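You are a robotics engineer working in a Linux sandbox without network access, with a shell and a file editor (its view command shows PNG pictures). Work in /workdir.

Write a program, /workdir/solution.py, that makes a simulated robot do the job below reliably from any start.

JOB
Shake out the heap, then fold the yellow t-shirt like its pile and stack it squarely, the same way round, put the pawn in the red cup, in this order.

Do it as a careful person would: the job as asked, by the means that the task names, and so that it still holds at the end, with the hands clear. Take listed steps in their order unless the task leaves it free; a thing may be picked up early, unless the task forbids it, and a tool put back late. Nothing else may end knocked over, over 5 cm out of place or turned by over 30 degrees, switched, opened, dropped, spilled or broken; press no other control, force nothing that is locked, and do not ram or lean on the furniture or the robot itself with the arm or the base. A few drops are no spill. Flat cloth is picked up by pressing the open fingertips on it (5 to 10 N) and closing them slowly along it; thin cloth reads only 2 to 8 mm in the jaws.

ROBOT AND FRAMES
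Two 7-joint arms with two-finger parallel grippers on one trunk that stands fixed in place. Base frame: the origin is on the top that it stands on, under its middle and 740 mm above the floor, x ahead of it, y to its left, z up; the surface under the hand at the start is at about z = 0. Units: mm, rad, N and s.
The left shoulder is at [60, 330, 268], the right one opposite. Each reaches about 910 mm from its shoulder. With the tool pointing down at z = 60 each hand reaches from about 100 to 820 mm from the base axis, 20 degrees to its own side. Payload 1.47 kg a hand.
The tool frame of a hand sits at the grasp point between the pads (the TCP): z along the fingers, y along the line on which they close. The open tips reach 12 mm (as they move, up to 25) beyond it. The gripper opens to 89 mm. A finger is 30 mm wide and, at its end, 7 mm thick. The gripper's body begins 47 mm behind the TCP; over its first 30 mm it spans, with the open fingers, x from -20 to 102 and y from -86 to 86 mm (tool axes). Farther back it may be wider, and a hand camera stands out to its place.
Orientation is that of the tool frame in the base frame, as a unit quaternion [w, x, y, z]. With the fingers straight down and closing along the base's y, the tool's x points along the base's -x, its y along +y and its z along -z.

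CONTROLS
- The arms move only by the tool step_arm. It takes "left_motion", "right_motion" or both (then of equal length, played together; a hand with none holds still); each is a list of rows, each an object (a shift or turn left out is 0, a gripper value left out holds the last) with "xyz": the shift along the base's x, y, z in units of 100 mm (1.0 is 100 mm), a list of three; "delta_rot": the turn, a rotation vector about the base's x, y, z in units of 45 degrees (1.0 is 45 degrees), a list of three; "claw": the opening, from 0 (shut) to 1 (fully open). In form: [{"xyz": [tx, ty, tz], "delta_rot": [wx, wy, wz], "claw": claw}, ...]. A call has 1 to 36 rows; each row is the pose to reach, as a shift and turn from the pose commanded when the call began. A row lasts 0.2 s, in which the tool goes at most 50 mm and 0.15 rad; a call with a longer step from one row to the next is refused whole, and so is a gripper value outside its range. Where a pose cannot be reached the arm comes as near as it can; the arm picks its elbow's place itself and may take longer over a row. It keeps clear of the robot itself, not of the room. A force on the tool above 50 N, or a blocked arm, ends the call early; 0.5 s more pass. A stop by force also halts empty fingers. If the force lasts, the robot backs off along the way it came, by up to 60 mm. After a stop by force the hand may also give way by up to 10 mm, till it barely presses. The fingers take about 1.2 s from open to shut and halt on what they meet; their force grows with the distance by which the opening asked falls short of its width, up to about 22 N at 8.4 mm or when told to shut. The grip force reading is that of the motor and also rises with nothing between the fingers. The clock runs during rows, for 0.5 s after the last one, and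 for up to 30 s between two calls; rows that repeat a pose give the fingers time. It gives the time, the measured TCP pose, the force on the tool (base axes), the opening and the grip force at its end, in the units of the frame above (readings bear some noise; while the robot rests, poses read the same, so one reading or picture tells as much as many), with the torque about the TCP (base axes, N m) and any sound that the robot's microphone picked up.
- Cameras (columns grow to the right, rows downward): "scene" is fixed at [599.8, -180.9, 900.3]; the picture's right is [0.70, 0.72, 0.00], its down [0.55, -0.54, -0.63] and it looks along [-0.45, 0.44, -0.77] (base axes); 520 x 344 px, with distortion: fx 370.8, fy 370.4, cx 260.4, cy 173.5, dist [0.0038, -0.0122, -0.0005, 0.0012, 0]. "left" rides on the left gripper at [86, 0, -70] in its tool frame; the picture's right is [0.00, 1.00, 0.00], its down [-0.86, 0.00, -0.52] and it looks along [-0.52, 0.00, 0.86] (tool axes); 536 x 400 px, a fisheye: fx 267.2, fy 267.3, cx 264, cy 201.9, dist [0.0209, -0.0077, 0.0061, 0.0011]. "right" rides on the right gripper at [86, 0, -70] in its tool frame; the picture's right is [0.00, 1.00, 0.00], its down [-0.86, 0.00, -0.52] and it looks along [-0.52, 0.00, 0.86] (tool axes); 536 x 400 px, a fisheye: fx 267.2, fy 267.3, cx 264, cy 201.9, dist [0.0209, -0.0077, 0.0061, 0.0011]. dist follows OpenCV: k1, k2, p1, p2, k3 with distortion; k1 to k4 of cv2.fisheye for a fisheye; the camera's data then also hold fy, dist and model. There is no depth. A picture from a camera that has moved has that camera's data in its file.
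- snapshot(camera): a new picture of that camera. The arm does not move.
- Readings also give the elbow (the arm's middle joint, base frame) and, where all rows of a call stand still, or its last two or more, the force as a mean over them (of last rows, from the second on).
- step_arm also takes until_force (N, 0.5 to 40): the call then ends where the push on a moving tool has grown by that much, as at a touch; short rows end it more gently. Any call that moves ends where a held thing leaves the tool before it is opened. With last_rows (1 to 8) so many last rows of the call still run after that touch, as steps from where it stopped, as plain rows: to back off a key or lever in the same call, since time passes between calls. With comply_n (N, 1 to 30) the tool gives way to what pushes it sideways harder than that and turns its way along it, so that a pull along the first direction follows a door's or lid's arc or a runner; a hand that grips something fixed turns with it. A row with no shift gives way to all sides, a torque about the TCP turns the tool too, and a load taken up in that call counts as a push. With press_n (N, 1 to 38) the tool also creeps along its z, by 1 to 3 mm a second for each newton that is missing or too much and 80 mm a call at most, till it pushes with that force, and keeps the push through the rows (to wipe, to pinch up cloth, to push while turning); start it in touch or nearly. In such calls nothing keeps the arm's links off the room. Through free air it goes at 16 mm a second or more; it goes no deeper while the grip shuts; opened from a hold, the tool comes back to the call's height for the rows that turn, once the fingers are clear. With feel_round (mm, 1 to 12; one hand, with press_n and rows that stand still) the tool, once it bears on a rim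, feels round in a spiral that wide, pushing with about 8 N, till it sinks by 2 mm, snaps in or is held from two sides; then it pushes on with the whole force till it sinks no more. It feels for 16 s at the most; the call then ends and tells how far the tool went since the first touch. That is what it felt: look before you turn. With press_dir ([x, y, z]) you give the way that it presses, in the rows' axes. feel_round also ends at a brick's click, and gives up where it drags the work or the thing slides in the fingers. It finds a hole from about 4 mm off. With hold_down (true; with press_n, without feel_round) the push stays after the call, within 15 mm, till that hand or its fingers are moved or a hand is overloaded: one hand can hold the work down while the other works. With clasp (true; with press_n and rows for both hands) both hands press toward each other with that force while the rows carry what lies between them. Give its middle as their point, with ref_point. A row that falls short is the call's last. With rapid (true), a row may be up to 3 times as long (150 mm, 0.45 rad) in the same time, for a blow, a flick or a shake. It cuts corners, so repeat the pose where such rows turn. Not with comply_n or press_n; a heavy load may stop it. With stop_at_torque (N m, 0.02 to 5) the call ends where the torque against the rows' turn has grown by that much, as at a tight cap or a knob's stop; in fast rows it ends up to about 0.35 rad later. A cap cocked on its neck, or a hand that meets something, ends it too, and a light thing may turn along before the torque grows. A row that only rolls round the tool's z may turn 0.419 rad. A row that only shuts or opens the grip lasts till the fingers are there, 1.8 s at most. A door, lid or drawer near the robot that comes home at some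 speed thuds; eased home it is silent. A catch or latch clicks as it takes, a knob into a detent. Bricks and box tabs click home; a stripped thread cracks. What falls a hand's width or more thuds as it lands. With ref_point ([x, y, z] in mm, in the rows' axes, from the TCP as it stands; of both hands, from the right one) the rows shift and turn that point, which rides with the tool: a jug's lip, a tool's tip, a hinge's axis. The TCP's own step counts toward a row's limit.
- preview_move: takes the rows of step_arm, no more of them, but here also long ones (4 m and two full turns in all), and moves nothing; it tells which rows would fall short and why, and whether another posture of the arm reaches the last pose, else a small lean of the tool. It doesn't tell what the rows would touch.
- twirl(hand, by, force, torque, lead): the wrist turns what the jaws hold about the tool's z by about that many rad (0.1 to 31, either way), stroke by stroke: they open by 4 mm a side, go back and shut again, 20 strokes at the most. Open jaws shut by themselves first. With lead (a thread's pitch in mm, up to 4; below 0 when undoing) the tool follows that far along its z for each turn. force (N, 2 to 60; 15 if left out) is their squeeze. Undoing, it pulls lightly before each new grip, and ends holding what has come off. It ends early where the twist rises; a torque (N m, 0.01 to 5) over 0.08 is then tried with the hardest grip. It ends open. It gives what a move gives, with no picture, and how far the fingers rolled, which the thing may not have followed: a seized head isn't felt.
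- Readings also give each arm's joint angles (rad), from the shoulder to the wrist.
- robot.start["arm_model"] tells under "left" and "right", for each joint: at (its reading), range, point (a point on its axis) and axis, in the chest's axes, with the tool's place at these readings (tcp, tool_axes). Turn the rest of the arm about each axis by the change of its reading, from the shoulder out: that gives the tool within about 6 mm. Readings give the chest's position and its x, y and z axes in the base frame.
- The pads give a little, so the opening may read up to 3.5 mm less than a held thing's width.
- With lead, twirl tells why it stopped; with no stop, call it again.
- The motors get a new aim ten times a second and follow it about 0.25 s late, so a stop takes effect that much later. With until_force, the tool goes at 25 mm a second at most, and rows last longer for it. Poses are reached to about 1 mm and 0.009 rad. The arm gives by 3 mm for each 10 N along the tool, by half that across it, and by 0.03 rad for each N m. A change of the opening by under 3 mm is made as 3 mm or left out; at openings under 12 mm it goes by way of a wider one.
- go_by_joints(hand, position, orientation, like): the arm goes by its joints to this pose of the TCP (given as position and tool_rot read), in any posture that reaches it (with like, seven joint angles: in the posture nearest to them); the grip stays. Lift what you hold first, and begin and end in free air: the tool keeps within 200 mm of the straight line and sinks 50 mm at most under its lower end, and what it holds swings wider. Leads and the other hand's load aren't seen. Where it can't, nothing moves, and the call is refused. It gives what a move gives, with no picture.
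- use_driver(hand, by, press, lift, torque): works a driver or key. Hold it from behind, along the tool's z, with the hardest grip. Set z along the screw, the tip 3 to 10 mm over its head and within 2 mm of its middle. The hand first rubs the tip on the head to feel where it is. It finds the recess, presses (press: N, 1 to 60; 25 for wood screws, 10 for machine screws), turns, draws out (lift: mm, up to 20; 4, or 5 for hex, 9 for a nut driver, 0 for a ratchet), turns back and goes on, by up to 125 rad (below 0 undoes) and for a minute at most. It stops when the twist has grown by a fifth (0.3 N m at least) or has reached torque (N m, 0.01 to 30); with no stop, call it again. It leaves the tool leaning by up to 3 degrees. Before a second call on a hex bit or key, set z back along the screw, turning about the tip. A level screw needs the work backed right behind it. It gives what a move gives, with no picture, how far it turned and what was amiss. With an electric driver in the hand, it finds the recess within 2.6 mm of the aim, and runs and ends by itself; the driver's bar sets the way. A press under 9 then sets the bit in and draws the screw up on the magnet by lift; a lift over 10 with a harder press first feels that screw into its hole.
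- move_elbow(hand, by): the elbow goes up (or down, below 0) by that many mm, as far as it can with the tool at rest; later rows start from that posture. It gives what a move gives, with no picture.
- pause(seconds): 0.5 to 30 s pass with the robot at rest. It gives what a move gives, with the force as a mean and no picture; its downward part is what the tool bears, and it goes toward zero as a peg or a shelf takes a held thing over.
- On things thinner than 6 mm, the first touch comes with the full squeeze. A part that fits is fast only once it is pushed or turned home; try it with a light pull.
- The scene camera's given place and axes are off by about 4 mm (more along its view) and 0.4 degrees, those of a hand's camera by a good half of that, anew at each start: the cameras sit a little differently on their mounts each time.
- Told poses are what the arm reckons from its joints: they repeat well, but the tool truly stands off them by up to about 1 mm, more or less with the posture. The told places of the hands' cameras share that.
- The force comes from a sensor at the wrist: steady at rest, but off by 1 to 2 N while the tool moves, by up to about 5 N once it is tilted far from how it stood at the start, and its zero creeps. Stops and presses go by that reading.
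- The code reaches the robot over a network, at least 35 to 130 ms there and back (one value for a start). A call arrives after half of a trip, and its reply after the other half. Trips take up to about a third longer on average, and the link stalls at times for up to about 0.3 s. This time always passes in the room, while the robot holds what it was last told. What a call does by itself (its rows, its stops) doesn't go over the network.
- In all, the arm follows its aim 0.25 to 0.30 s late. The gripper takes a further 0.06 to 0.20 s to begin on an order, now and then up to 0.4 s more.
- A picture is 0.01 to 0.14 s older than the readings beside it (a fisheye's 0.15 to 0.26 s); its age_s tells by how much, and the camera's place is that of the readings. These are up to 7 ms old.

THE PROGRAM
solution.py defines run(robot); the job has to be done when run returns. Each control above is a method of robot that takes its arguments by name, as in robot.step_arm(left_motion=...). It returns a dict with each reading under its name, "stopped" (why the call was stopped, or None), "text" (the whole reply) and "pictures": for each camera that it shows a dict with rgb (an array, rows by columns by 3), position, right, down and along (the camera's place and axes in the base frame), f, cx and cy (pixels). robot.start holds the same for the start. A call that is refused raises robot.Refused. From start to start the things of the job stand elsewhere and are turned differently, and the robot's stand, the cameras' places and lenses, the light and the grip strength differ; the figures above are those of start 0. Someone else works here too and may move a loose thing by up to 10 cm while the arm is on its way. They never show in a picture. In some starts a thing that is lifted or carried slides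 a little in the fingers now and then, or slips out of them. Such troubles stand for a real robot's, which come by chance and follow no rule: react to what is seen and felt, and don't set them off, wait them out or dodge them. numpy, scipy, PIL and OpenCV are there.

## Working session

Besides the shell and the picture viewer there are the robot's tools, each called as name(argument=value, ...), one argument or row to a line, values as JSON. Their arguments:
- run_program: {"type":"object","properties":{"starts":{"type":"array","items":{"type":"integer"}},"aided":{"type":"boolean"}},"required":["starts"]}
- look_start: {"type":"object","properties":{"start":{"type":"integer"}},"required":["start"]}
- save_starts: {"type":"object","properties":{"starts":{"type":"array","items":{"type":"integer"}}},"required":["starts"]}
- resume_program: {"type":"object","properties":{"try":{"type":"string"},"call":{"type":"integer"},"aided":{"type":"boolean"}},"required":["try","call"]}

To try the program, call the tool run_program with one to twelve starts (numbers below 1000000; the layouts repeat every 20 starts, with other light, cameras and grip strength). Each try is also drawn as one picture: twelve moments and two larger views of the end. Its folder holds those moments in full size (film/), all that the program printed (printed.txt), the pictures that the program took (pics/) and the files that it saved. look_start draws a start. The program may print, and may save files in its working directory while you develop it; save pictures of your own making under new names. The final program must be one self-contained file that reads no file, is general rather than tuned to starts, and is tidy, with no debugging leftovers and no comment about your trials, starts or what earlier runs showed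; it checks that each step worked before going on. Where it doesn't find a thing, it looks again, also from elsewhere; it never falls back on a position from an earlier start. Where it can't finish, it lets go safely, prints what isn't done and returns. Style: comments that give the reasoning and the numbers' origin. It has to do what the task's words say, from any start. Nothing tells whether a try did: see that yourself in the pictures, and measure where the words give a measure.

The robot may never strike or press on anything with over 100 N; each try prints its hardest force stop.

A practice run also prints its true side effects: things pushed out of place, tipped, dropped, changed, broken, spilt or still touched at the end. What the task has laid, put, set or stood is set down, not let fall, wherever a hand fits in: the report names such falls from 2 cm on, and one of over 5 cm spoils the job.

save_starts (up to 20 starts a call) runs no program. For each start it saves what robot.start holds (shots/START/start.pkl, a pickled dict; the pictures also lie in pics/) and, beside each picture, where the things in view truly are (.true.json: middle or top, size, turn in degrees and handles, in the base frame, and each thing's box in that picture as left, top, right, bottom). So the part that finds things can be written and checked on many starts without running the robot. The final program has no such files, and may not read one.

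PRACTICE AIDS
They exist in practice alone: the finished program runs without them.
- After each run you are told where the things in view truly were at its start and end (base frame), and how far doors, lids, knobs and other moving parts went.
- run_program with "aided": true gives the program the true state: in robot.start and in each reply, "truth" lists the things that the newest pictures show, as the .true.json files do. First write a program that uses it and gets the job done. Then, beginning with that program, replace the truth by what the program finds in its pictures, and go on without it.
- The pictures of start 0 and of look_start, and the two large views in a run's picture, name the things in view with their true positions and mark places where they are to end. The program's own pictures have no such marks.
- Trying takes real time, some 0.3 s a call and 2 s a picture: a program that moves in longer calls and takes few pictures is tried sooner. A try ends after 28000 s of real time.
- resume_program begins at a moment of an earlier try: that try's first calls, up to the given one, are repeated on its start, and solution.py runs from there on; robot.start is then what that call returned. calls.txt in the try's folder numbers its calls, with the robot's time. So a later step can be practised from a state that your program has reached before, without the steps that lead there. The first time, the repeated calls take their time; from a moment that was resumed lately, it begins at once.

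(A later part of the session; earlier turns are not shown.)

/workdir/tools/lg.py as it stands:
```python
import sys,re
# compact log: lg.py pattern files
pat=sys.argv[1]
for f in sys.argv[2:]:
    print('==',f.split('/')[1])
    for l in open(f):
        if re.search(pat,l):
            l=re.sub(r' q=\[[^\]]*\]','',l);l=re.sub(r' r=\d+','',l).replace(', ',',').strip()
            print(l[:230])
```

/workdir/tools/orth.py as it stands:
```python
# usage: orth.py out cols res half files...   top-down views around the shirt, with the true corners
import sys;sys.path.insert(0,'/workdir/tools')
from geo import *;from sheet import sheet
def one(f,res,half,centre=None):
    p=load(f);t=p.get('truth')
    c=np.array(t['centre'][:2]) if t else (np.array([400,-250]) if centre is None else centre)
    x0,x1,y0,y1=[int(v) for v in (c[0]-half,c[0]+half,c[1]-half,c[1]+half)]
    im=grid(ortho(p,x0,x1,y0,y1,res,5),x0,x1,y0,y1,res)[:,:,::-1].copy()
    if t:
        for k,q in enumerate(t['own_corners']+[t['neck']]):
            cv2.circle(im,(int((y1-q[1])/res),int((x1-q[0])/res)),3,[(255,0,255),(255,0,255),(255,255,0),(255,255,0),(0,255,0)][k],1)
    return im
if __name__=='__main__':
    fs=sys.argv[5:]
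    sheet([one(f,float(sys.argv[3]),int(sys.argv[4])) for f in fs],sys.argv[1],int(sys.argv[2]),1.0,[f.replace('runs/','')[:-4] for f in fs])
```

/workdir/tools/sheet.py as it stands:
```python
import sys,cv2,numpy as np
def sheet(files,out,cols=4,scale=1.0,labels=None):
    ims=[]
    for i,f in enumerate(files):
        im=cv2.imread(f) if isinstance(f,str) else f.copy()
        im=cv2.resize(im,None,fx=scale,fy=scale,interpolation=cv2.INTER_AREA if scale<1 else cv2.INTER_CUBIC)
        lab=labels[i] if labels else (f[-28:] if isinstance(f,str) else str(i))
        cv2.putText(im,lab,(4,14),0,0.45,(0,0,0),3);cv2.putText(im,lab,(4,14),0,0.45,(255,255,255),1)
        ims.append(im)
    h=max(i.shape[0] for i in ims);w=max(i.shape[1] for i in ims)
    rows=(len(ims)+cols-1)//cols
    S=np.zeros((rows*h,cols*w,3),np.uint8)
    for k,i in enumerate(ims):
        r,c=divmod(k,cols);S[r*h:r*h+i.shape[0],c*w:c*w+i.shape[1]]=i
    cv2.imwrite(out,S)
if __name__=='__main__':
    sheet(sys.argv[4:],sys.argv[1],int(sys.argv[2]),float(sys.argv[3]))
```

run_program(
  starts=[0,1,2,3,4,5,6,9,10,16,18,19],
  aided=true,
)

```text
start 0: the program ran to its end; ended at 82 s after 44 calls; force stops 1, the hardest at 50 N; side effects: none; picture: runs/018_start0/film.png
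truly, at the start (base frame, mm): yellow t-shirt middle [369.0, 13.0, 35.0], its own corners (two of the hem, then the upper outer ends) [[468.0, 31.0, 2.0], [381.0, 50.0, 2.0], [291.0, 76.0, 6.0], [407.0, -79.0, 1.0]], the middle of its top edge [273.0, -24.0, 8.0], 22% lying open; pawn middle [217.0, 608.0, 23.0], turned -74.0 degrees; red cup middle [342.0, 625.0, 29.0], turned -106.0 degrees; folded yellow t-shirt middle [399.0, 292.0, 30.0], turned -66.0 degrees; folded yellow t-shirt middle [396.0, 287.0, 10.0], turned -69.0 degrees
truly, at the end (base frame, mm): yellow t-shirt middle [369.0, 13.0, 35.0], its own corners (two of the hem, then the upper outer ends) [[468.0, 31.0, 2.0], [381.0, 50.0, 2.0], [291.0, 76.0, 6.0], [407.0, -79.0, 1.0]], the middle of its top edge [273.0, -24.0, 8.0], 22% lying open; pawn middle [217.0, 608.0, 23.0], turned -74.0 degrees; red cup middle [342.0, 625.0, 29.0], turned -106.0 degrees; folded green shorts middle [296.0, -337.0, 23.0], turned -89.0 degrees; reel holder middle [310.0, -500.0, 22.0], turned 0.0 degrees; black cord reel middle [402.0, -580.0, 21.0], turned -90.0 degrees; folded green shorts middle [283.0, -347.0, 7.0], turned -91.0 degrees; red cord reel middle [341.0, -580.0, 21.0], turned -90.0 degrees; orange cord reel middle [279.0, -580.0, 21.0], turned -90.0 degrees; green shorts middle [574.0, -591.0, 22.0], its own corners (two of the hem, then the upper outer ends) [[551.0, -647.0, 2.0], [557.0, -539.0, 1.0], [580.0, -544.0, 15.0], [602.0, -552.0, 1.0]], the middle of its top edge [559.0, -505.0, 24.0], 28% lying open; white cord reel middle [217.0, -580.0, 21.0], turned -90.0 degrees; folded yellow t-shirt middle [399.0, 292.0, 30.0], turned -66.0 degrees; folded yellow t-shirt middle [396.0, 287.0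, 10.0], turned -69.0 degrees

start 1: the program crashed; ended at 288 s after 157 calls; force stops 1, the hardest at 50 N; side effects: none; picture: runs/018_start1/film.png
truly, at the start (base frame, mm): yellow t-shirt middle [319.0, -237.0, 35.0], its own corners (two of the hem, then the upper outer ends) [[418.0, -219.0, 2.0], [331.0, -200.0, 2.0], [241.0, -174.0, 6.0], [357.0, -329.0, 1.0]], the middle of its top edge [223.0, -274.0, 8.0], 22% lying open; pawn middle [277.0, 366.0, 23.0], turned -62.0 degrees; red cup middle [367.0, 284.0, 29.0], turned -105.0 degrees; folded yellow t-shirt middle [211.0, 98.0, 30.0], turned -102.0 degrees; folded yellow t-shirt middle [202.0, 92.0, 10.0], turned -104.0 degrees
truly, at the end (base frame, mm): yellow t-shirt middle [462.0, -156.0, 10.0], its own corners (two of the hem, then the upper outer ends) [[480.0, -58.0, 16.0], [472.0, -11.0, 2.0], [287.0, -76.0, 1.0], [618.0, -285.0, 8.0]], the middle of its top edge [392.0, -277.0, 2.0], 64% lying open; pawn middle [277.0, 366.0, 23.0], turned -62.0 degrees; red cup middle [367.0, 284.0, 29.0], turned -105.0 degrees; folded green shorts middle [246.0, -587.0, 23.0], turned -89.0 degrees; folded green shorts middle [233.0, -597.0, 7.0], turned -91.0 degrees; folded yellow t-shirt middle [211.0, 98.0, 30.0], turned -102.0 degrees; folded yellow t-shirt middle [202.0, 92.0, 10.0], turned -104.0 degrees
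Traceback (most recent call last):
  File "solution.py", line 1072, in run
    job.pawn_pictures()  #DBG
    ~~~~~~~~~~~~~~~~~^^
  File "solution.py", line 1044, in pawn_pictures
    view = self.look((330, 300), 450, 20, name='pawnwide')  #DBG
  File "solution.py", line 573, in look
    self.arms.swing(hand, self.arms.vantage(hand, xy, height))
    ~~~~~~~~~~~~~~~^^^^^^^^^^^^^^^^^^^^^^^^^^^^^^^^^^^^^^^^^^^
  File "solution.py", line 271, in swing
    raise Setback(self.reading['stopped'])
<run_path>.Setback: stopped (left hand): the arm was blocked (forearm on something outside); the commanded pose is now the measured one

start 2: the program crashed; ended at 218 s after 126 calls; force stops 0; side effects: none; picture: runs/018_start2/film.png
truly, at the start (base frame, mm): yellow t-shirt middle [321.0, -243.0, 35.0], its own corners (two of the hem, then the upper outer ends) [[222.0, -261.0, 2.0], [309.0, -280.0, 2.0], [399.0, -306.0, 6.0], [283.0, -151.0, 1.0]], the middle of its top edge [417.0, -206.0, 8.0], 23% lying open; pawn middle [201.0, 314.0, 23.0], turned -117.0 degrees; red cup middle [409.0, 218.0, 29.0], turned -91.0 degrees; folded yellow t-shirt middle [230.0, 102.0, 30.0], turned -100.0 degrees; folded yellow t-shirt middle [222.0, 96.0, 10.0], turned -103.0 degrees
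truly, at the end (base frame, mm): yellow t-shirt middle [441.0, -155.0, 15.0], its own corners (two of the hem, then the upper outer ends) [[394.0, -375.0, 2.0], [470.0, -294.0, 2.0], [483.0, -16.0, 1.0], [409.0, -130.0, 1.0]], the middle of its top edge [460.0, 15.0, 25.0], 34% lying open; pawn middle [201.0, 314.0, 23.0], turned -117.0 degrees; red cup middle [409.0, 218.0, 29.0], turned -91.0 degrees; folded yellow t-shirt middle [230.0, 102.0, 30.0], turned -100.0 degrees; folded yellow t-shirt middle [222.0, 96.0, 10.0], turned -103.0 degrees; folded green shorts middle [246.0, -587.0, 23.0], turned -89.0 degrees; folded green shorts middle [233.0, -597.0, 7.0], turned -91.0 degrees
Traceback (most recent call last):
  File "solution.py", line 1072, in run
    job.pawn_pictures()  #DBG
    ~~~~~~~~~~~~~~~~~^^
  File "solution.py", line 1044, in pawn_pictures
    view = self.look((330, 300), 450, 20, name='pawnwide')  #DBG
  File "solution.py", line 573, in look
    self.arms.swing(hand, self.arms.vantage(hand, xy, height))
    ~~~~~~~~~~~~~~~^^^^^^^^^^^^^^^^^^^^^^^^^^^^^^^^^^^^^^^^^^^
  File "solution.py", line 271, in swing
    raise Setback(self.reading['stopped'])
<run_path>.Setback: stopped (left hand): the arm was blocked (forearm on something outside); the commanded pose is now the measured one

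start 3: the program crashed; ended at 486 s after 266 calls; force stops 0; side effects: none; picture: runs/018_start3/film.png
truly, at the start (base frame, mm): yellow t-shirt middle [369.0, -187.0, 35.0], its own corners (two of the hem, then the upper outer ends) [[468.0, -169.0, 2.0], [381.0, -150.0, 2.0], [291.0, -124.0, 6.0], [407.0, -279.0, 1.0]], the middle of its top edge [273.0, -224.0, 8.0], 22% lying open; pawn middle [210.0, 421.0, 23.0], turned -114.0 degrees; red cup middle [336.0, 450.0, 29.0], turned -84.0 degrees; folded yellow t-shirt middle [402.0, 108.0, 30.0], turned -81.0 degrees; folded yellow t-shirt middle [397.0, 104.0, 10.0], turned -84.0 degrees
truly, at the end (base frame, mm): yellow t-shirt middle [405.0, 106.0, 53.0], its own corners (two of the hem, then the upper outer ends) [[503.0, 162.0, 51.0], [521.0, 91.0, 49.0], [358.0, 124.0, 61.0], [371.0, 159.0, 49.0]], the middle of its top edge [490.0, 128.0, 49.0], 28% lying open; pawn middle [210.0, 421.0, 23.0], turned -114.0 degrees; red cup middle [336.0, 450.0, 29.0], turned -84.0 degrees; folded green shorts middle [296.0, -537.0, 23.0], turned -89.0 degrees; folded green shorts middle [283.0, -547.0, 7.0], turned -91.0 degrees; folded yellow t-shirt middle [402.0, 108.0, 30.0], turned -81.0 degrees; folded yellow t-shirt middle [397.0, 104.0, 10.0], turned -84.0 degrees
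Traceback (most recent call last):
  File "solution.py", line 1072, in run
    job.pawn_pictures()  #DBG
    ~~~~~~~~~~~~~~~~~^^
  File "solution.py", line 1044, in pawn_pictures
    view = self.look((330, 300), 450, 20, name='pawnwide')  #DBG
  File "solution.py", line 573, in look
    self.arms.swing(hand, self.arms.vantage(hand, xy, height))
    ~~~~~~~~~~~~~~~^^^^^^^^^^^^^^^^^^^^^^^^^^^^^^^^^^^^^^^^^^^
  File "solution.py", line 271, in swing
    raise Setback(self.reading['stopped'])
<run_path>.Setback: stopped (left hand): the arm was blocked (forearm on something outside); the commanded pose is now the measured one

start 4: the program crashed; ended at 237 s after 124 calls; force stops 0; side effects: pressed on wallx- with the arm or base; picture: runs/018_start4/film.png
truly, at the start (base frame, mm): yellow t-shirt middle [371.0, -193.0, 35.0], its own corners (two of the hem, then the upper outer ends) [[272.0, -211.0, 2.0], [359.0, -230.0, 2.0], [449.0, -256.0, 6.0], [333.0, -101.0, 1.0]], the middle of its top edge [467.0, -156.0, 8.0], 23% lying open; pawn middle [201.0, 392.0, 23.0], turned -56.0 degrees; red cup middle [322.0, 367.0, 29.0], turned -107.0 degrees; folded yellow t-shirt middle [428.0, 140.0, 30.0], turned -105.0 degrees; folded yellow t-shirt middle [418.0, 134.0, 10.0], turned -108.0 degrees
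truly, at the end (base frame, mm): yellow t-shirt middle [539.0, -171.0, 6.0], its own corners (two of the hem, then the upper outer ends) [[377.0, -332.0, 2.0], [370.0, -65.0, 2.0], [612.0, 14.0, 31.0], [597.0, -377.0, 7.0]], the middle of its top edge [549.0, -153.0, 6.0], 69% lying open; pawn middle [201.0, 392.0, 23.0], turned -56.0 degrees; red cup middle [322.0, 367.0, 29.0], turned -107.0 degrees; folded yellow t-shirt middle [428.0, 140.0, 30.0], turned -105.0 degrees; folded yellow t-shirt middle [418.0, 134.0, 10.0], turned -108.0 degrees; folded green shorts middle [296.0, -537.0, 23.0], turned -89.0 degrees; folded green shorts middle [283.0, -547.0, 7.0], turned -91.0 degrees
Traceback (most recent call last):
  File "solution.py", line 1072, in run
    job.pawn_pictures()  #DBG
    ~~~~~~~~~~~~~~~~~^^
  File "solution.py", line 1044, in pawn_pictures
    view = self.look((330, 300), 450, 20, name='pawnwide')  #DBG
  File "solution.py", line 573, in look
    self.arms.swing(hand, self.arms.vantage(hand, xy, height))
    ~~~~~~~~~~~~~~~^^^^^^^^^^^^^^^^^^^^^^^^^^^^^^^^^^^^^^^^^^^
  File "solution.py", line 271, in swing
    raise Setback(self.reading['stopped'])
<run_path>.Setback: stopped (left hand): the arm was blocked (forearm on something outside); the commanded pose is now the measured one

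start 5: the program crashed; ended at 235 s after 122 calls; force stops 1, the hardest at 50 N; side effects: none; picture: runs/018_start5/film.png
truly, at the start (base frame, mm): yellow t-shirt middle [319.0, -237.0, 35.0], its own corners (two of the hem, then the upper outer ends) [[418.0, -219.0, 2.0], [331.0, -200.0, 2.0], [241.0, -174.0, 6.0], [357.0, -329.0, 1.0]], the middle of its top edge [223.0, -274.0, 8.0], 22% lying open; pawn middle [157.0, 268.0, 23.0], turned -67.0 degrees; red cup middle [321.0, 273.0, 29.0], turned -110.0 degrees; folded yellow t-shirt middle [274.0, 69.0, 30.0], turned -75.0 degrees; folded yellow t-shirt middle [270.0, 64.0, 10.0], turned -78.0 degrees
truly, at the end (base frame, mm): yellow t-shirt middle [551.0, -191.0, 11.0], its own corners (two of the hem, then the upper outer ends) [[520.0, -429.0, 14.0], [527.0, -174.0, 16.0], [498.0, -142.0, 1.0], [496.0, -147.0, 26.0]], the middle of its top edge [668.0, -73.0, 12.0], 39% lying open; pawn middle [157.0, 268.0, 23.0], turned -67.0 degrees; red cup middle [321.0, 273.0, 29.0], turned -110.0 degrees; folded yellow t-shirt middle [274.0, 69.0, 30.0], turned -75.0 degrees; folded yellow t-shirt middle [270.0, 64.0, 10.0], turned -78.0 degrees; folded green shorts middle [246.0, -587.0, 23.0], turned -89.0 degrees; folded green shorts middle [233.0, -597.0, 7.0], turned -91.0 degrees
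Traceback (most recent call last):
  File "solution.py", line 1072, in run
    job.pawn_pictures()  #DBG
    ~~~~~~~~~~~~~~~~~^^
  File "solution.py", line 1044, in pawn_pictures
    view = self.look((330, 300), 450, 20, name='pawnwide')  #DBG
  File "solution.py", line 573, in look
    self.arms.swing(hand, self.arms.vantage(hand, xy, height))
    ~~~~~~~~~~~~~~~^^^^^^^^^^^^^^^^^^^^^^^^^^^^^^^^^^^^^^^^^^^
  File "solution.py", line 271, in swing
    raise Setback(self.reading['stopped'])
<run_path>.Setback: stopped (left hand): the force on the tool passed its limit at 50 N (the readings are from after the stop); the commanded pose is now the measured one

start 6: the program ran to its end; ended at 251 s after 157 calls; force stops 0; side effects: none; picture: runs/018_start6/film.png
truly, at the start (base frame, mm): yellow t-shirt middle [371.0, 7.0, 35.0], its own corners (two of the hem, then the upper outer ends) [[272.0, -11.0, 2.0], [359.0, -30.0, 2.0], [449.0, -56.0, 6.0], [333.0, 99.0, 1.0]], the middle of its top edge [467.0, 44.0, 8.0], 23% lying open; pawn middle [183.0, 604.0, 23.0], turned -109.0 degrees; red cup middle [457.0, 555.0, 29.0], turned -122.0 degrees; folded yellow t-shirt middle [391.0, 278.0, 30.0], turned -68.0 degrees; folded yellow t-shirt middle [387.0, 273.0, 10.0], turned -71.0 degrees
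truly, at the end (base frame, mm): yellow t-shirt middle [371.0, 7.0, 35.0], its own corners (two of the hem, then the upper outer ends) [[272.0, -11.0, 2.0], [359.0, -30.0, 2.0], [449.0, -56.0, 6.0], [333.0, 99.0, 1.0]], the middle of its top edge [467.0, 44.0, 8.0], 23% lying open; pawn middle [183.0, 604.0, 23.0], turned -109.0 degrees; red cup middle [457.0, 555.0, 29.0], turned -122.0 degrees; folded green shorts middle [296.0, -337.0, 23.0], turned -89.0 degrees; reel holder middle [310.0, -500.0, 22.0], turned 0.0 degrees; black cord reel middle [402.0, -580.0, 21.0], turned -90.0 degrees; folded green shorts middle [283.0, -347.0, 7.0], turned -91.0 degrees; red cord reel middle [341.0, -580.0, 21.0], turned -90.0 degrees; orange cord reel middle [279.0, -580.0, 21.0], turned -90.0 degrees; green shorts middle [574.0, -591.0, 22.0], its own corners (two of the hem, then the upper outer ends) [[551.0, -647.0, 2.0], [557.0, -539.0, 1.0], [580.0, -544.0, 15.0], [602.0, -552.0, 1.0]], the middle of its top edge [559.0, -505.0, 24.0], 28% lying open; white cord reel middle [217.0, -580.0, 21.0], turned -90.0 degrees

start 9: the program crashed; ended at 625 s after 344 calls; force stops 0; side effects: none; picture: runs/018_start9/film.png
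truly, at the start (base frame, mm): yellow t-shirt middle [371.0, -193.0, 35.0], its own corners (two of the hem, then the upper outer ends) [[272.0, -211.0, 2.0], [359.0, -230.0, 2.0], [449.0, -256.0, 6.0], [333.0, -101.0, 1.0]], the middle of its top edge [467.0, -156.0, 8.0], 23% lying open; pawn middle [186.0, 430.0, 23.0], turned -53.0 degrees; red cup middle [319.0, 421.0, 29.0], turned -99.0 degrees; folded yellow t-shirt middle [308.0, 105.0, 30.0], turned -103.0 degrees; folded yellow t-shirt middle [298.0, 99.0, 10.0], turned -106.0 degrees
truly, at the end (base frame, mm): yellow t-shirt middle [306.0, 114.0, 58.0], its own corners (two of the hem, then the upper outer ends) [[386.0, 115.0, 62.0], [366.0, 49.0, 48.0], [294.0, 143.0, 68.0], [300.0, 150.0, 62.0]], the middle of its top edge [393.0, 80.0, 44.0], 25% lying open; pawn middle [186.0, 430.0, 23.0], turned -53.0 degrees; red cup middle [319.0, 421.0, 29.0], turned -99.0 degrees; folded green shorts middle [296.0, -537.0, 23.0], turned -89.0 degrees; folded green shorts middle [283.0, -547.0, 7.0], turned -91.0 degrees; folded yellow t-shirt middle [308.0, 105.0, 30.0], turned -103.0 degrees; folded yellow t-shirt middle [298.0, 99.0, 10.0], turned -106.0 degrees
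Traceback (most recent call last):
  File "solution.py", line 1072, in run
    job.pawn_pictures()  #DBG
    ~~~~~~~~~~~~~~~~~^^
  File "solution.py", line 1044, in pawn_pictures
    view = self.look((330, 300), 450, 20, name='pawnwide')  #DBG
  File "solution.py", line 573, in look
    self.arms.swing(hand, self.arms.vantage(hand, xy, height))
    ~~~~~~~~~~~~~~~^^^^^^^^^^^^^^^^^^^^^^^^^^^^^^^^^^^^^^^^^^^
  File "solution.py", line 271, in swing
    raise Setback(self.reading['stopped'])
<run_path>.Setback: stopped (left hand): the arm was blocked (forearm on something outside); the commanded pose is now the measured one

start 10: the program crashed; ended at 322 s after 182 calls; force stops 0; side effects: none; picture: runs/018_start10/film.png
truly, at the start (base frame, mm): yellow t-shirt middle [319.0, -237.0, 35.0], its own corners (two of the hem, then the upper outer ends) [[418.0, -219.0, 2.0], [331.0, -200.0, 2.0], [241.0, -174.0, 6.0], [357.0, -329.0, 1.0]], the middle of its top edge [223.0, -274.0, 8.0], 22% lying open; pawn middle [170.0, 366.0, 23.0], turned -97.0 degrees; red cup middle [354.0, 343.0, 29.0], turned -96.0 degrees; folded yellow t-shirt middle [350.0, 10.0, 30.0], turned -99.0 degrees; folded yellow t-shirt middle [342.0, 4.0, 10.0], turned -101.0 degrees
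truly, at the end (base frame, mm): yellow t-shirt middle [501.0, -227.0, 7.0], its own corners (two of the hem, then the upper outer ends) [[566.0, -463.0, 2.0], [397.0, -349.0, 2.0], [418.0, -77.0, 19.0], [394.0, -248.0, 17.0]], the middle of its top edge [527.0, -64.0, 32.0], 57% lying open; pawn middle [170.0, 366.0, 23.0], turned -97.0 degrees; red cup middle [354.0, 343.0, 29.0], turned -96.0 degrees; folded green shorts middle [246.0, -587.0, 23.0], turned -89.0 degrees; folded green shorts middle [233.0, -597.0, 7.0], turned -91.0 degrees; folded yellow t-shirt middle [350.0, 10.0, 30.0], turned -98.0 degrees
Traceback (most recent call last):
  File "solution.py", line 1072, in run
    job.pawn_pictures()  #DBG
    ~~~~~~~~~~~~~~~~~^^
  File "solution.py", line 1044, in pawn_pictures
    view = self.look((330, 300), 450, 20, name='pawnwide')  #DBG
  File "solution.py", line 573, in look
    self.arms.swing(hand, self.arms.vantage(hand, xy, height))
    ~~~~~~~~~~~~~~~^^^^^^^^^^^^^^^^^^^^^^^^^^^^^^^^^^^^^^^^^^^
  File "solution.py", line 271, in swing
    raise Setback(self.reading['stopped'])
<run_path>.Setback: stopped (left hand): the arm was blocked (forearm on something outside); the commanded pose is now the measured one

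start 16: the program ran to its end; ended at 63 s after 35 calls; force stops 2, the hardest at 50 N; side effects: none; picture: runs/018_start16/film.png
truly, at the start (base frame, mm): yellow t-shirt middle [371.0, 7.0, 35.0], its own corners (two of the hem, then the upper outer ends) [[272.0, -11.0, 2.0], [359.0, -30.0, 2.0], [449.0, -56.0, 6.0], [333.0, 99.0, 1.0]], the middle of its top edge [467.0, 44.0, 8.0], 23% lying open; pawn middle [173.0, 604.0, 23.0], turned -95.0 degrees; red cup middle [342.0, 578.0, 29.0], turned -69.0 degrees; folded yellow t-shirt middle [396.0, 312.0, 30.0], turned -97.0 degrees
truly, at the end (base frame, mm): yellow t-shirt middle [371.0, 7.0, 35.0], its own corners (two of the hem, then the upper outer ends) [[272.0, -11.0, 2.0], [359.0, -30.0, 2.0], [449.0, -56.0, 6.0], [333.0, 99.0, 1.0]], the middle of its top edge [467.0, 44.0, 8.0], 23% lying open; pawn middle [173.0, 604.0, 23.0], turned -95.0 degrees; red cup middle [342.0, 578.0, 29.0], turned -69.0 degrees; folded green shorts middle [296.0, -337.0, 23.0], turned -89.0 degrees; reel holder middle [310.0, -500.0, 22.0], turned 0.0 degrees; black cord reel middle [402.0, -580.0, 21.0], turned -90.0 degrees; folded green shorts middle [283.0, -347.0, 7.0], turned -91.0 degrees; red cord reel middle [341.0, -580.0, 21.0], turned -90.0 degrees; orange cord reel middle [279.0, -580.0, 21.0], turned -90.0 degrees; green shorts middle [574.0, -591.0, 22.0], its own corners (two of the hem, then the upper outer ends) [[551.0, -647.0, 2.0], [557.0, -539.0, 1.0], [580.0, -544.0, 15.0], [602.0, -552.0, 1.0]], the middle of its top edge [559.0, -505.0, 24.0], 28% lying open; white cord reel middle [217.0, -580.0, 21.0], turned -90.0 degrees; folded yellow t-shirt middle [396.0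, 312.0, 30.0], turned -97.0 degrees; folded yellow t-shirt middle [389.0, 305.0, 10.0], turned -100.0 degrees

start 18: the program crashed; ended at 216 s after 117 calls; force stops 0; side effects: pressed on wallx- with the arm or base; picture: runs/018_start18/film.png
truly, at the start (base frame, mm): yellow t-shirt middle [321.0, -243.0, 35.0], its own corners (two of the hem, then the upper outer ends) [[222.0, -261.0, 2.0], [309.0, -280.0, 2.0], [399.0, -306.0, 6.0], [283.0, -151.0, 1.0]], the middle of its top edge [417.0, -206.0, 8.0], 23% lying open; pawn middle [196.0, 256.0, 23.0], turned -109.0 degrees; red cup middle [388.0, 244.0, 29.0], turned -120.0 degrees; folded yellow t-shirt middle [192.0, 108.0, 30.0], turned -94.0 degrees; folded yellow t-shirt middle [186.0, 102.0, 10.0], turned -97.0 degrees
truly, at the end (base frame, mm): yellow t-shirt middle [510.0, -139.0, 8.0], its own corners (two of the hem, then the upper outer ends) [[559.0, -383.0, 12.0], [382.0, -205.0, 2.0], [476.0, 47.0, 5.0], [421.0, -183.0, 1.0]], the middle of its top edge [516.0, 6.0, 2.0], 49% lying open; pawn middle [196.0, 256.0, 23.0], turned -109.0 degrees; red cup middle [388.0, 244.0, 29.0], turned -120.0 degrees; folded yellow t-shirt middle [192.0, 108.0, 30.0], turned -94.0 degrees; folded green shorts middle [246.0, -587.0, 23.0], turned -89.0 degrees; folded yellow t-shirt middle [186.0, 102.0, 10.0], turned -97.0 degrees; folded green shorts middle [233.0, -597.0, 7.0], turned -91.0 degrees
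Traceback (most recent call last):
  File "solution.py", line 1072, in run
    job.pawn_pictures()  #DBG
    ~~~~~~~~~~~~~~~~~^^
  File "solution.py", line 1044, in pawn_pictures
    view = self.look((330, 300), 450, 20, name='pawnwide')  #DBG
  File "solution.py", line 573, in look
    self.arms.swing(hand, self.arms.vantage(hand, xy, height))
    ~~~~~~~~~~~~~~~^^^^^^^^^^^^^^^^^^^^^^^^^^^^^^^^^^^^^^^^^^^
  File "solution.py", line 271, in swing
    raise Setback(self.reading['stopped'])
<run_path>.Setback: stopped (left hand): the arm was blocked; the commanded pose is now the measured one

start 19: the program crashed; ended at 649 s after 359 calls; force stops 0; side effects: none; picture: runs/018_start19/film.png
truly, at the start (base frame, mm): yellow t-shirt middle [321.0, -243.0, 35.0], its own corners (two of the hem, then the upper outer ends) [[222.0, -261.0, 2.0], [309.0, -280.0, 2.0], [399.0, -306.0, 6.0], [283.0, -151.0, 1.0]], the middle of its top edge [417.0, -206.0, 8.0], 23% lying open; pawn middle [171.0, 217.0, 23.0], turned -120.0 degrees; red cup middle [288.0, 240.0, 29.0], turned -97.0 degrees; folded yellow t-shirt middle [330.0, -2.0, 30.0], turned -109.0 degrees; folded yellow t-shirt middle [318.0, -8.0, 10.0], turned -112.0 degrees
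truly, at the end (base frame, mm): yellow t-shirt middle [486.0, -280.0, 6.0], its own corners (two of the hem, then the upper outer ends) [[304.0, -434.0, 2.0], [313.0, -143.0, 7.0], [570.0, -57.0, 9.0], [555.0, -493.0, 6.0]], the middle of its top edge [496.0, -271.0, 6.0], 72% lying open; pawn middle [171.0, 217.0, 23.0], turned -120.0 degrees; red cup middle [288.0, 240.0, 29.0], turned -97.0 degrees; folded yellow t-shirt middle [330.0, -2.0, 30.0], turned -109.0 degrees; folded yellow t-shirt middle [318.0, -8.0, 10.0], turned -112.0 degrees; folded green shorts middle [246.0, -587.0, 23.0], turned -89.0 degrees; folded green shorts middle [233.0, -597.0, 7.0], turned -91.0 degrees
Traceback (most recent call last):
  File "solution.py", line 1072, in run
    job.pawn_pictures()  #DBG
    ~~~~~~~~~~~~~~~~~^^
  File "solution.py", line 1044, in pawn_pictures
    view = self.look((330, 300), 450, 20, name='pawnwide')  #DBG
  File "solution.py", line 573, in look
    self.arms.swing(hand, self.arms.vantage(hand, xy, height))
    ~~~~~~~~~~~~~~~^^^^^^^^^^^^^^^^^^^^^^^^^^^^^^^^^^^^^^^^^^^
  File "solution.py", line 271, in swing
    raise Setback(self.reading['stopped'])
<run_path>.Setback: stopped (left hand): the arm was blocked (forearm on something outside); the commanded pose is now the measured one
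```

```bash
cd /workdir; for s in 0 16 6; do python3 tools/lg.py 'wall|pile |SETBACK|STOP|tips|STRAIN|REFUSED|spread \[' runs/018_start$s/log.txt | cut -c1-250 | head -24; done
```

```text
== 018_start0
[6] snap right find_pile {'own_corners': [[468,31,2],[381,50,2],[291,76,6],[407,-79,1]],'neck': [273,-24,8],'top_z': 121,'lies_open': 0.22}
[9] snap left pile {'own_corners': [[468,31,2],[381,50,2],[291,76,6],[407,-79,1]],'neck': [273,-24,8],'top_z': 121,'lies_open': 0.22}
pile [405,291] 24.57 [171,194] 30.28 kite [406,291] 25.67 [(array([399.,292., 30.]),24.0),(array([396.,287., 10.]),21.0)]
wall 728.0 lane -50.0 5.0
spread [] whole [-80,-1165] 76.98 37.91 60.0 hem [59,-943] -0.02 15.9 84.93 area 8364.0 print 0.0
tips [316,-844] [222,-850] [190,-752] [308,-718]
[18] t=33.0 pinch R[314,-839,20,17,0,0] F[0,0,1] o=30.1  STOP stopped in row 5 (right hand): the force on the tool passed its limit at 50 N (the readings are from after the
SETBACK stopped in row 5 (right hand): the force on the tool passed its limit at 50 N (the readings are from after the stop); the commanded pose is now the measured one
spread [] whole [70,-801] -81.1 25.84 56.04 hem [225,-867] -178.75 8.98 48.9 area 13832.0 print 0.0
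tips [258,-722] [274,-784] [358,-720] [358,-850]
SETBACK a tip of the shirt could not be pinched
== 018_start16
[6] snap right find_pile {'own_corners': [[272,-11,2],[359,-30,2],[449,-56,6],[333,99,1]],'neck': [467,44,8],'top_z': 121,'lies_open': 0.23}
[9] snap left pile {'own_corners': [[272,-11,2],[359,-30,2],[449,-56,6],[333,99,1]],'neck': [467,44,8],'top_z': 121,'lies_open': 0.23}
pile [398,309] -7.28 [162,185] 39.6 kite [398,309] -5.27 [(array([396.,312., 30.]),-7.0),(array([389.,305., 10.]),-10.0)]
wall 728.0 lane -55.0 4.75
spread [] whole [49,-868] 0.08 8.71 38.12 hem [85,-891] 21.85 11.41 36.41 area 46376.0 print 620.0
tips [486,-716] [40,-730] [40,-802] [116,-850]
[16] t=32.5 pinch R[481,-730,87,-58,3,-3] F[0,0,0] o=41.6  STOP stopped in row 4 (right hand): the force on the tool passed its limit at 50 N (the readings are from after the
SETBACK stopped in row 4 (right hand): the force on the tool passed its limit at 50 N (the readings are from after the stop); the commanded pose is now the measured one
spread [] whole [425,-860] -177.98 12.09 61.49 hem [429,-862] -179.95 8.81 63.33 area 50140.0 print 788.0
tips [474,-738] [38,-728] [38,-808] [428,-850]
[27] t=49.9 pinch R[467,-741,126,-109,2,-1] F[-5,2,1] o=69.9  STOP stopped in row 2 (right hand): the force on the tool passed its limit at 50 N (the readings are from after the
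SETBACK stopped in row 2 (right hand): the force on the tool passed its limit at 50 N (the readings are from after the stop); the commanded pose is now the measured one
== 018_start6
[6] snap right find_pile {'own_corners': [[272,-11,2],[359,-30,2],[449,-56,6],[333,99,1]],'neck': [467,44,8],'top_z': 121,'lies_open': 0.23}
[9] snap left pile {'own_corners': [[272,-11,2],[359,-30,2],[449,-56,6],[333,99,1]],'neck': [467,44,8],'top_z': 121,'lies_open': 0.23}
pile [391,276] 21.13 [174,197] 25.82 kite [391,276] 23.61 [(array([391.,278., 30.]),22.0),(array([387.,273., 10.]),19.0)]
wall 726.0 lane -55.0 4.75
spread [] whole [-56,-1168] 89.75 34.3 56.04 hem [48,-877] 2.84 15.21 72.69 area 8192.0 print 0.0
spread [] whole [-62,-1168] 85.68 34.49 56.0 hem [48,-877] 2.91 16.69 87.96 area 7836.0 print 0.0
spread [] whole [-83,-1167] 78.57 35.62 56.32 hem [88,-5437] -180.0 19.65 56.32 area 7588.0 print 0.0
spread [] whole [-82,-756] -79.08 33.51 52.95 hem [52,-876] 2.36 12.73 67.56 area 11552.0 print 0.0
spread [] whole [-56,-1118] 89.85 34.21 56.0 hem [48,-876] 2.88 16.42 89.32 area 7360.0 print 0.0
spread [] whole [-62,-1170] 85.54 32.86 51.92 hem [87,-953] -179.9 15.28 51.92 area 7824.0 print 0.0
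spread [] whole [87,-981] 179.98 26.45 44.27 hem [91,-874] 177.43 16.75 44.27 area 12352.0 print 0.0
spread [] whole [-85,-1162] 79.09 34.31 53.37 hem [-60,-894] 80.88 34.7 53.37 area 7936.0 print 0.0
spread [] whole [-98,-1164] 74.27 29.14 42.05 hem [40,-874] 0.13 9.62 60.63 area 11528.0 print 0.0
spread [] whole [-58,-1165] 89.78 34.31 56.0 hem [54,-1758] 0.03 23.44 97.89 area 7840.0 print 0.0
spread [] whole [89,-5226] 180.0 31.84 52.61 hem [53,-935] 0.64 17.84 89.45 area 8092.0 print 0.0
spread [] whole [-97,-1164] 74.24 29.84 44.05 hem [45,-936] 0.01 13.02 69.92 area 8436.0 print 0.0
spread [] whole [-94,-1170] 74.9 28.64 40.79 hem [43,-871] -2.34 11.18 70.55 area 12760.0 print 0.0
spread [] whole [-64,-1172] 83.44 34.15 54.0 hem [46,-876] 2.78 16.67 86.7 area 8052.0 print 0.0
SETBACK the shirt does not come to lie flat
```

```bash
cd /workdir; for s in 1 2 4 5 10 18; do python3 tools/lg.py '^wall|^pile |SETBACK|STOP|^tips|STRAIN|REFUSED|^spread \[|^rope|^half|^sleeves' runs/018_start$s/log.txt | cut -c1-200 | head -24; done
```

```text
== 018_start1
pile [215,95] -10.32 [168,191] 35.9 kite [215,95] -9.7 [(array([211., 98., 30.]),-12.0),(array([202., 92., 10.]),-14.0)]
wall 684.0 lane -190.0 2.0
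spread [] whole [442,-203] -158.25 83.98 175.56 hem [307,-312] 67.35 32.25 76.46 area 25380.0 print 8.0
tips [226,-280] [248,-168] [316,-152] [420,-282]
rope [508,-58] [59,-81] 348.45
rope [454,-92] [42,-91] 325.37
rope [498,-34] [53,-85] 374.11
half 198
spread ['ends'] whole [452,-48] -67.75 38.86 109.87 hem [435,-255] 32.65 7.55 47.1 area 50824.0 print 0.0
sleeves [364,-142] [1,0] [560,-402] [0,1]
SETBACK a tip of the shirt could not be pinched
spread [] whole [460,-37] -69.15 41.32 107.59 hem [436,-254] 32.12 8.49 41.46 area 50072.0 print 0.0
tips [572,10] [560,-382] [504,-360] [382,-138]
rope [592,-22] [-55,-83] 385.53
half 207
spread ['ends'] whole [447,-44] -64.26 27.31 110.45 hem [415,-249] 31.45 10.68 45.39 area 67400.0 print 0.0
sleeves [356,-146] [1,0] [596,-406] [-1,1]
half 189
spread ['ends','sleeves'] whole [438,-4] -75.17 22.18 53.46 hem [450,-322] 63.44 11.95 40.95 area 75768.0 print 0.0
sleeves [580,18] [-1,-1] [340,-244] [1,0]
half 207
spread ['ends','sleeves','sleeves'] whole [391,-15] -64.35 24.44 66.32 hem [413,-32] -72.49 6.63 25.55 area 77080.0 print 312.0
tips [584,34] [632,-278] [286,-66] [434,-312]
== 018_start2
pile [231,104] -10.32 [167,190] 33.18 kite [231,103] -9.28 [(array([230.,102., 30.]),-10.0),(array([222., 96., 10.]),-13.0)]
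wall 678.0 lane -180.0 1.5
spread [] whole [200,-272] 20.92 82.68 173.84 hem [333,-165] -112.07 32.79 76.04 area 25796.0 print 4.0
tips [416,-200] [392,-310] [222,-192] [276,-136]
rope [480,2] [40,-92] 401.12
half 216
spread ['ends'] whole [450,-346] 72.6 30.81 85.18 hem [427,-185] 26.8 18.14 63.77 area 66420.0 print 36.0
sleeves [574,46] [0,-1] [376,-310] [1,0]
half 234
spread ['ends','sleeves'] whole [412,8] -69.55 18.06 53.49 hem [420,-4] -75.09 11.93 31.77 area 76908.0 print 0.0
sleeves [296,-50] [1,0] [600,-330] [-1,1]
half 216
spread ['ends','sleeves','sleeves'] whole [425,8] -81.94 19.2 71.41 hem [302,-160] 0.3 2.13 8.85 area 84888.0 print 0.0
spread ['ends','sleeves','sleeves','hem'] whole [270,-177] -2.12 2.63 9.41 hem [271,-178] -1.42 1.81 7.76 area 109780.0 print 600.0
rope [618,-24] [-61,-79] 379.54
half 198
[121] t=207.1 lay_by_tips L[253,16,305,-37,-18,-15] F[1,0,0] o=2.3 R[253,-378,306,45,-18,15] F[0,1,-1] o=1.6 ey=396 STOP stopped in row 7 (left hand): the arm was blocked; the commanded pose is now th
SETBACK stopped in row 7 (left hand): the arm was blocked; the commanded pose is now the measured one
[126] t=218.5 swing L[364,123,276,-26,-11,-14] F[0,1,1] o=88.8 ey=370 STOP stopped (left hand): the arm was blocked (forearm on something outside); the commanded pose is now the measure NOTE hardest p
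== 018_start4
pile [424,137] -13.63 [164,188] 45.02 kite [425,137] -13.34 [(array([428.,140., 30.]),-15.0),(array([418.,134., 10.]),-18.0)]
wall 724.0 lane -175.0 1.25
spread [] whole [241,-219] 19.11 82.77 172.56 hem [379,-119] -112.24 32.34 74.53 area 25932.0 print 0.0
tips [438,-264] [460,-152] [266,-138] [318,-90]
rope [628,46] [-33,-94] 437.88
half 234
spread ['ends'] whole [329,-177] 4.46 8.13 18.68 hem [335,-177] 4.98 3.32 8.72 area 111176.0 print 488.0
spread ['ends','hem'] whole [314,-178] -1.2 7.79 34.16 hem [317,-179] -0.13 3.54 7.78 area 108088.0 print 680.0
spread ['ends','hem','hem'] whole [316,-176] -1.4 7.37 36.06 hem [317,-176] -1.07 2.97 6.38 area 107504.0 print 628.0
tips [320,-34] [320,-316] [590,-372] [590,8]
rope [504,-8] [51,-86] 390.39
half 216
spread ['ends'] whole [477,-300] 75.41 16.63 56.61 hem [481,-289] 76.02 9.24 32.62 area 83176.0 print 612.0
sleeves [568,78] [0,-1] [348,-258] [1,1]
half 216
spread ['ends','sleeves'] whole [481,-30] -84.36 18.69 95.37 hem [352,-186] 3.09 2.36 9.14 area 84296.0 print 4.0
SETBACK the hem could not be pinched
[124] t=236.6 swing L[323,198,308,-26,11,-3] F[-1,-1,0] o=88.8 ey=432 STOP stopped (left hand): the arm was blocked (forearm on something outside); the commanded pose is now the measure NOTE hardest p
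== 018_start5
pile [274,69] 15.2 [168,191] 29.72 kite [275,69] 15.82 [(array([274., 69., 30.]),15.0),(array([270., 64., 10.]),12.0)]
wall 676.0 lane -205.0 2.75
spread [] whole [441,-201] -159.91 84.62 173.77 hem [302,-306] 66.93 32.66 75.37 area 24920.0 print 56.0
tips [244,-164] [222,-274] [414,-210] [412,-290]
rope [644,-50] [-67,-74] 385.35
half 207
[32] t=56.0 lay_by_tips L[289,0,325,-43,-11,-15] F[0,-1,0] o=3.6 R[288,-413,325,34,-11,15] F[0,1,0] o=2.5 ey=403 STOP stopped in row 6 (left hand): the arm was blocked; the commanded pose is now the m
SETBACK stopped in row 6 (left hand): the arm was blocked; the commanded pose is now the measured one
spread [] whole [410,4] -78.48 62.04 113.67 hem [391,-195] 7.08 11.34 49.2 area 34344.0 print 0.0
tips [478,-392] [482,14] [414,6] [414,-360]
rope [594,26] [-15,-99] 449.64
half 234
spread ['ends'] whole [406,-56] -72.03 15.58 48.98 hem [408,-60] -71.94 11.07 33.83 area 84704.0 print 0.0
sleeves [282,-116] [1,0] [580,-436] [0,1]
half 216
spread ['ends','sleeves'] whole [420,-22] -82.98 19.05 77.61 hem [295,-184] -0.08 2.09 15.46 area 85220.0 print 0.0
spread ['ends','sleeves','hem'] whole [268,-200] -1.56 3.72 12.04 hem [271,-202] -0.04 1.62 8.51 area 107636.0 print 572.0
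rope [664,-34] [-59,-81] 406.63
SETBACK a tip of the shirt could not be pinched
[122] t=234.6 swing L[444,51,341,-29,13,-28] F[0,0,-2] o=88.7 ey=383 STOP stopped (left hand): the force on the tool passed its limit at 50 N (the readings are from after the stop); th NOTE hardest pr
== 018_start10
pile [351,9] -8.91 [164,188] 40.09 kite [351,8] -6.95 [(array([350., 10., 30.]),-9.0),(array([342.,  4., 10.]),-11.0)]
wall 680.0 lane -270.0 6.0
spread [] whole [440,-203] -159.19 83.47 174.46 hem [303,-304] 64.57 32.15 78.98 area 25748.0 print 12.0
tips [222,-276] [246,-164] [312,-148] [364,-338]
rope [610,-96] [-55,-83] 395.46
half 216
spread ['ends'] whole [480,-447] 76.76 51.62 110.33 hem [474,-285] -10.33 17.6 69.37 area 40560.0 print 4.0
sleeves [550,-56] [0,-1] [426,-336] [1,0]
half 198
spread ['ends','sleeves'] whole [385,-110] -62.4 21.58 66.9 hem [397,-122] -61.6 10.64 32.94 area 82120.0 print 0.0
sleeves [296,-224] [1,0] [602,-394] [-1,1]
half 189
spread ['ends','sleeves','sleeves'] whole [406,-403] 78.94 18.64 89.96 hem [286,-235] -7.49 3.55 18.06 area 89868.0 print 0.0
spread ['ends','sleeves','sleeves','hem'] whole [284,-266] -1.46 3.92 13.6 hem [286,-265] -1.88 3.68 9.58 area 108528.0 print 644.0
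rope [484,-80] [54,-84] 409.28
half 216
spread ['ends'] whole [441,-396] 69.35 32.98 98.77 hem [412,-200] -24.82 11.31 53.5 area 62360.0 print 0.0
sleeves [572,-30] [-1,-1] [370,-322] [1,0]
half 180
spread ['ends','sleeves'] whole [443,-436] 83.72 10.36 37.37 hem [439,-435] 84.16 6.93 16.26 area 93464.0 print 0.0
sleeves [558,-66] [0,-1] [304,-422] [1,1]
half 225
spread ['ends','sleeves','sleeves'] whole [453,-402] 72.77 29.34 89.09 hem [405,-215] -18.48 9.95 51.24 area 65268.0 print 280.0
== 018_start18
pile [193,109] -4.36 [164,189] 37.83 kite [194,108] -2.76 [(array([192.,108., 30.]),-4.0),(array([186.,102., 10.]),-7.0)]
wall 680.0 lane -165.0 0.75
spread [] whole [203,-275] 21.43 82.31 174.06 hem [336,-167] -112.9 32.8 76.79 area 25936.0 print 16.0
tips [392,-312] [416,-200] [222,-194] [324,-326]
rope [548,52] [-1,-100] 431.95
half 225
[34] t=54.1 lay_by_tips L[275,59,317,-1,-19,-15] F[0,-1,-1] o=2.9 R[274,-390,317,32,-19,15] F[1,1,0] o=2.5 ey=388 STOP stopped in row 6 (left hand): the arm was blocked; the commanded pose is now the 
SETBACK stopped in row 6 (left hand): the arm was blocked; the commanded pose is now the measured one
spread [] whole [491,26] -101.61 49.62 118.45 hem [527,-113] -168.97 12.8 39.78 area 48952.0 print 212.0
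tips [470,-366] [462,82] [416,-314] [402,34]
rope [536,46] [-8,-100] 426.68
half 225
spread ['ends'] whole [286,-155] -3.37 6.87 19.75 hem [291,-156] -1.76 2.72 11.53 area 110812.0 print 352.0
spread ['ends','hem'] whole [273,-166] -0.28 3.56 6.68 hem [272,-164] -0.37 3.83 8.44 area 111044.0 print 640.0
rope [528,2] [9,-100] 381.95
half 198
spread ['ends'] whole [448,-299] 70.57 36.76 89.35 hem [436,-73] -30.13 11.34 53.47 area 57836.0 print 0.0
sleeves [558,58] [0,-1] [374,-186] [1,0]
SETBACK a tip of the shirt could not be pinched
[117] t=215.9 swing L[410,167,318,-8,5,-3] F[0,0,0] o=88.9 ey=371 STOP stopped (left hand): the arm was blocked; the commanded pose is now the measured one NOTE hardest press of base,trunk or arm so f
```

```bash
cd /workdir; python3 tools/orth.py view/a.png 5 1.6 300 $(ls runs/018_start1/v*{spread,rope,heap}.png 2>/dev/null| sort) $(ls runs/018_start10/v*{spread,rope}.png | sort); python3 tools/sheet.py view/b.png 3 0.8 $(ls runs/018_start6/v*.png | head -6)
```

```text
(no output)
```

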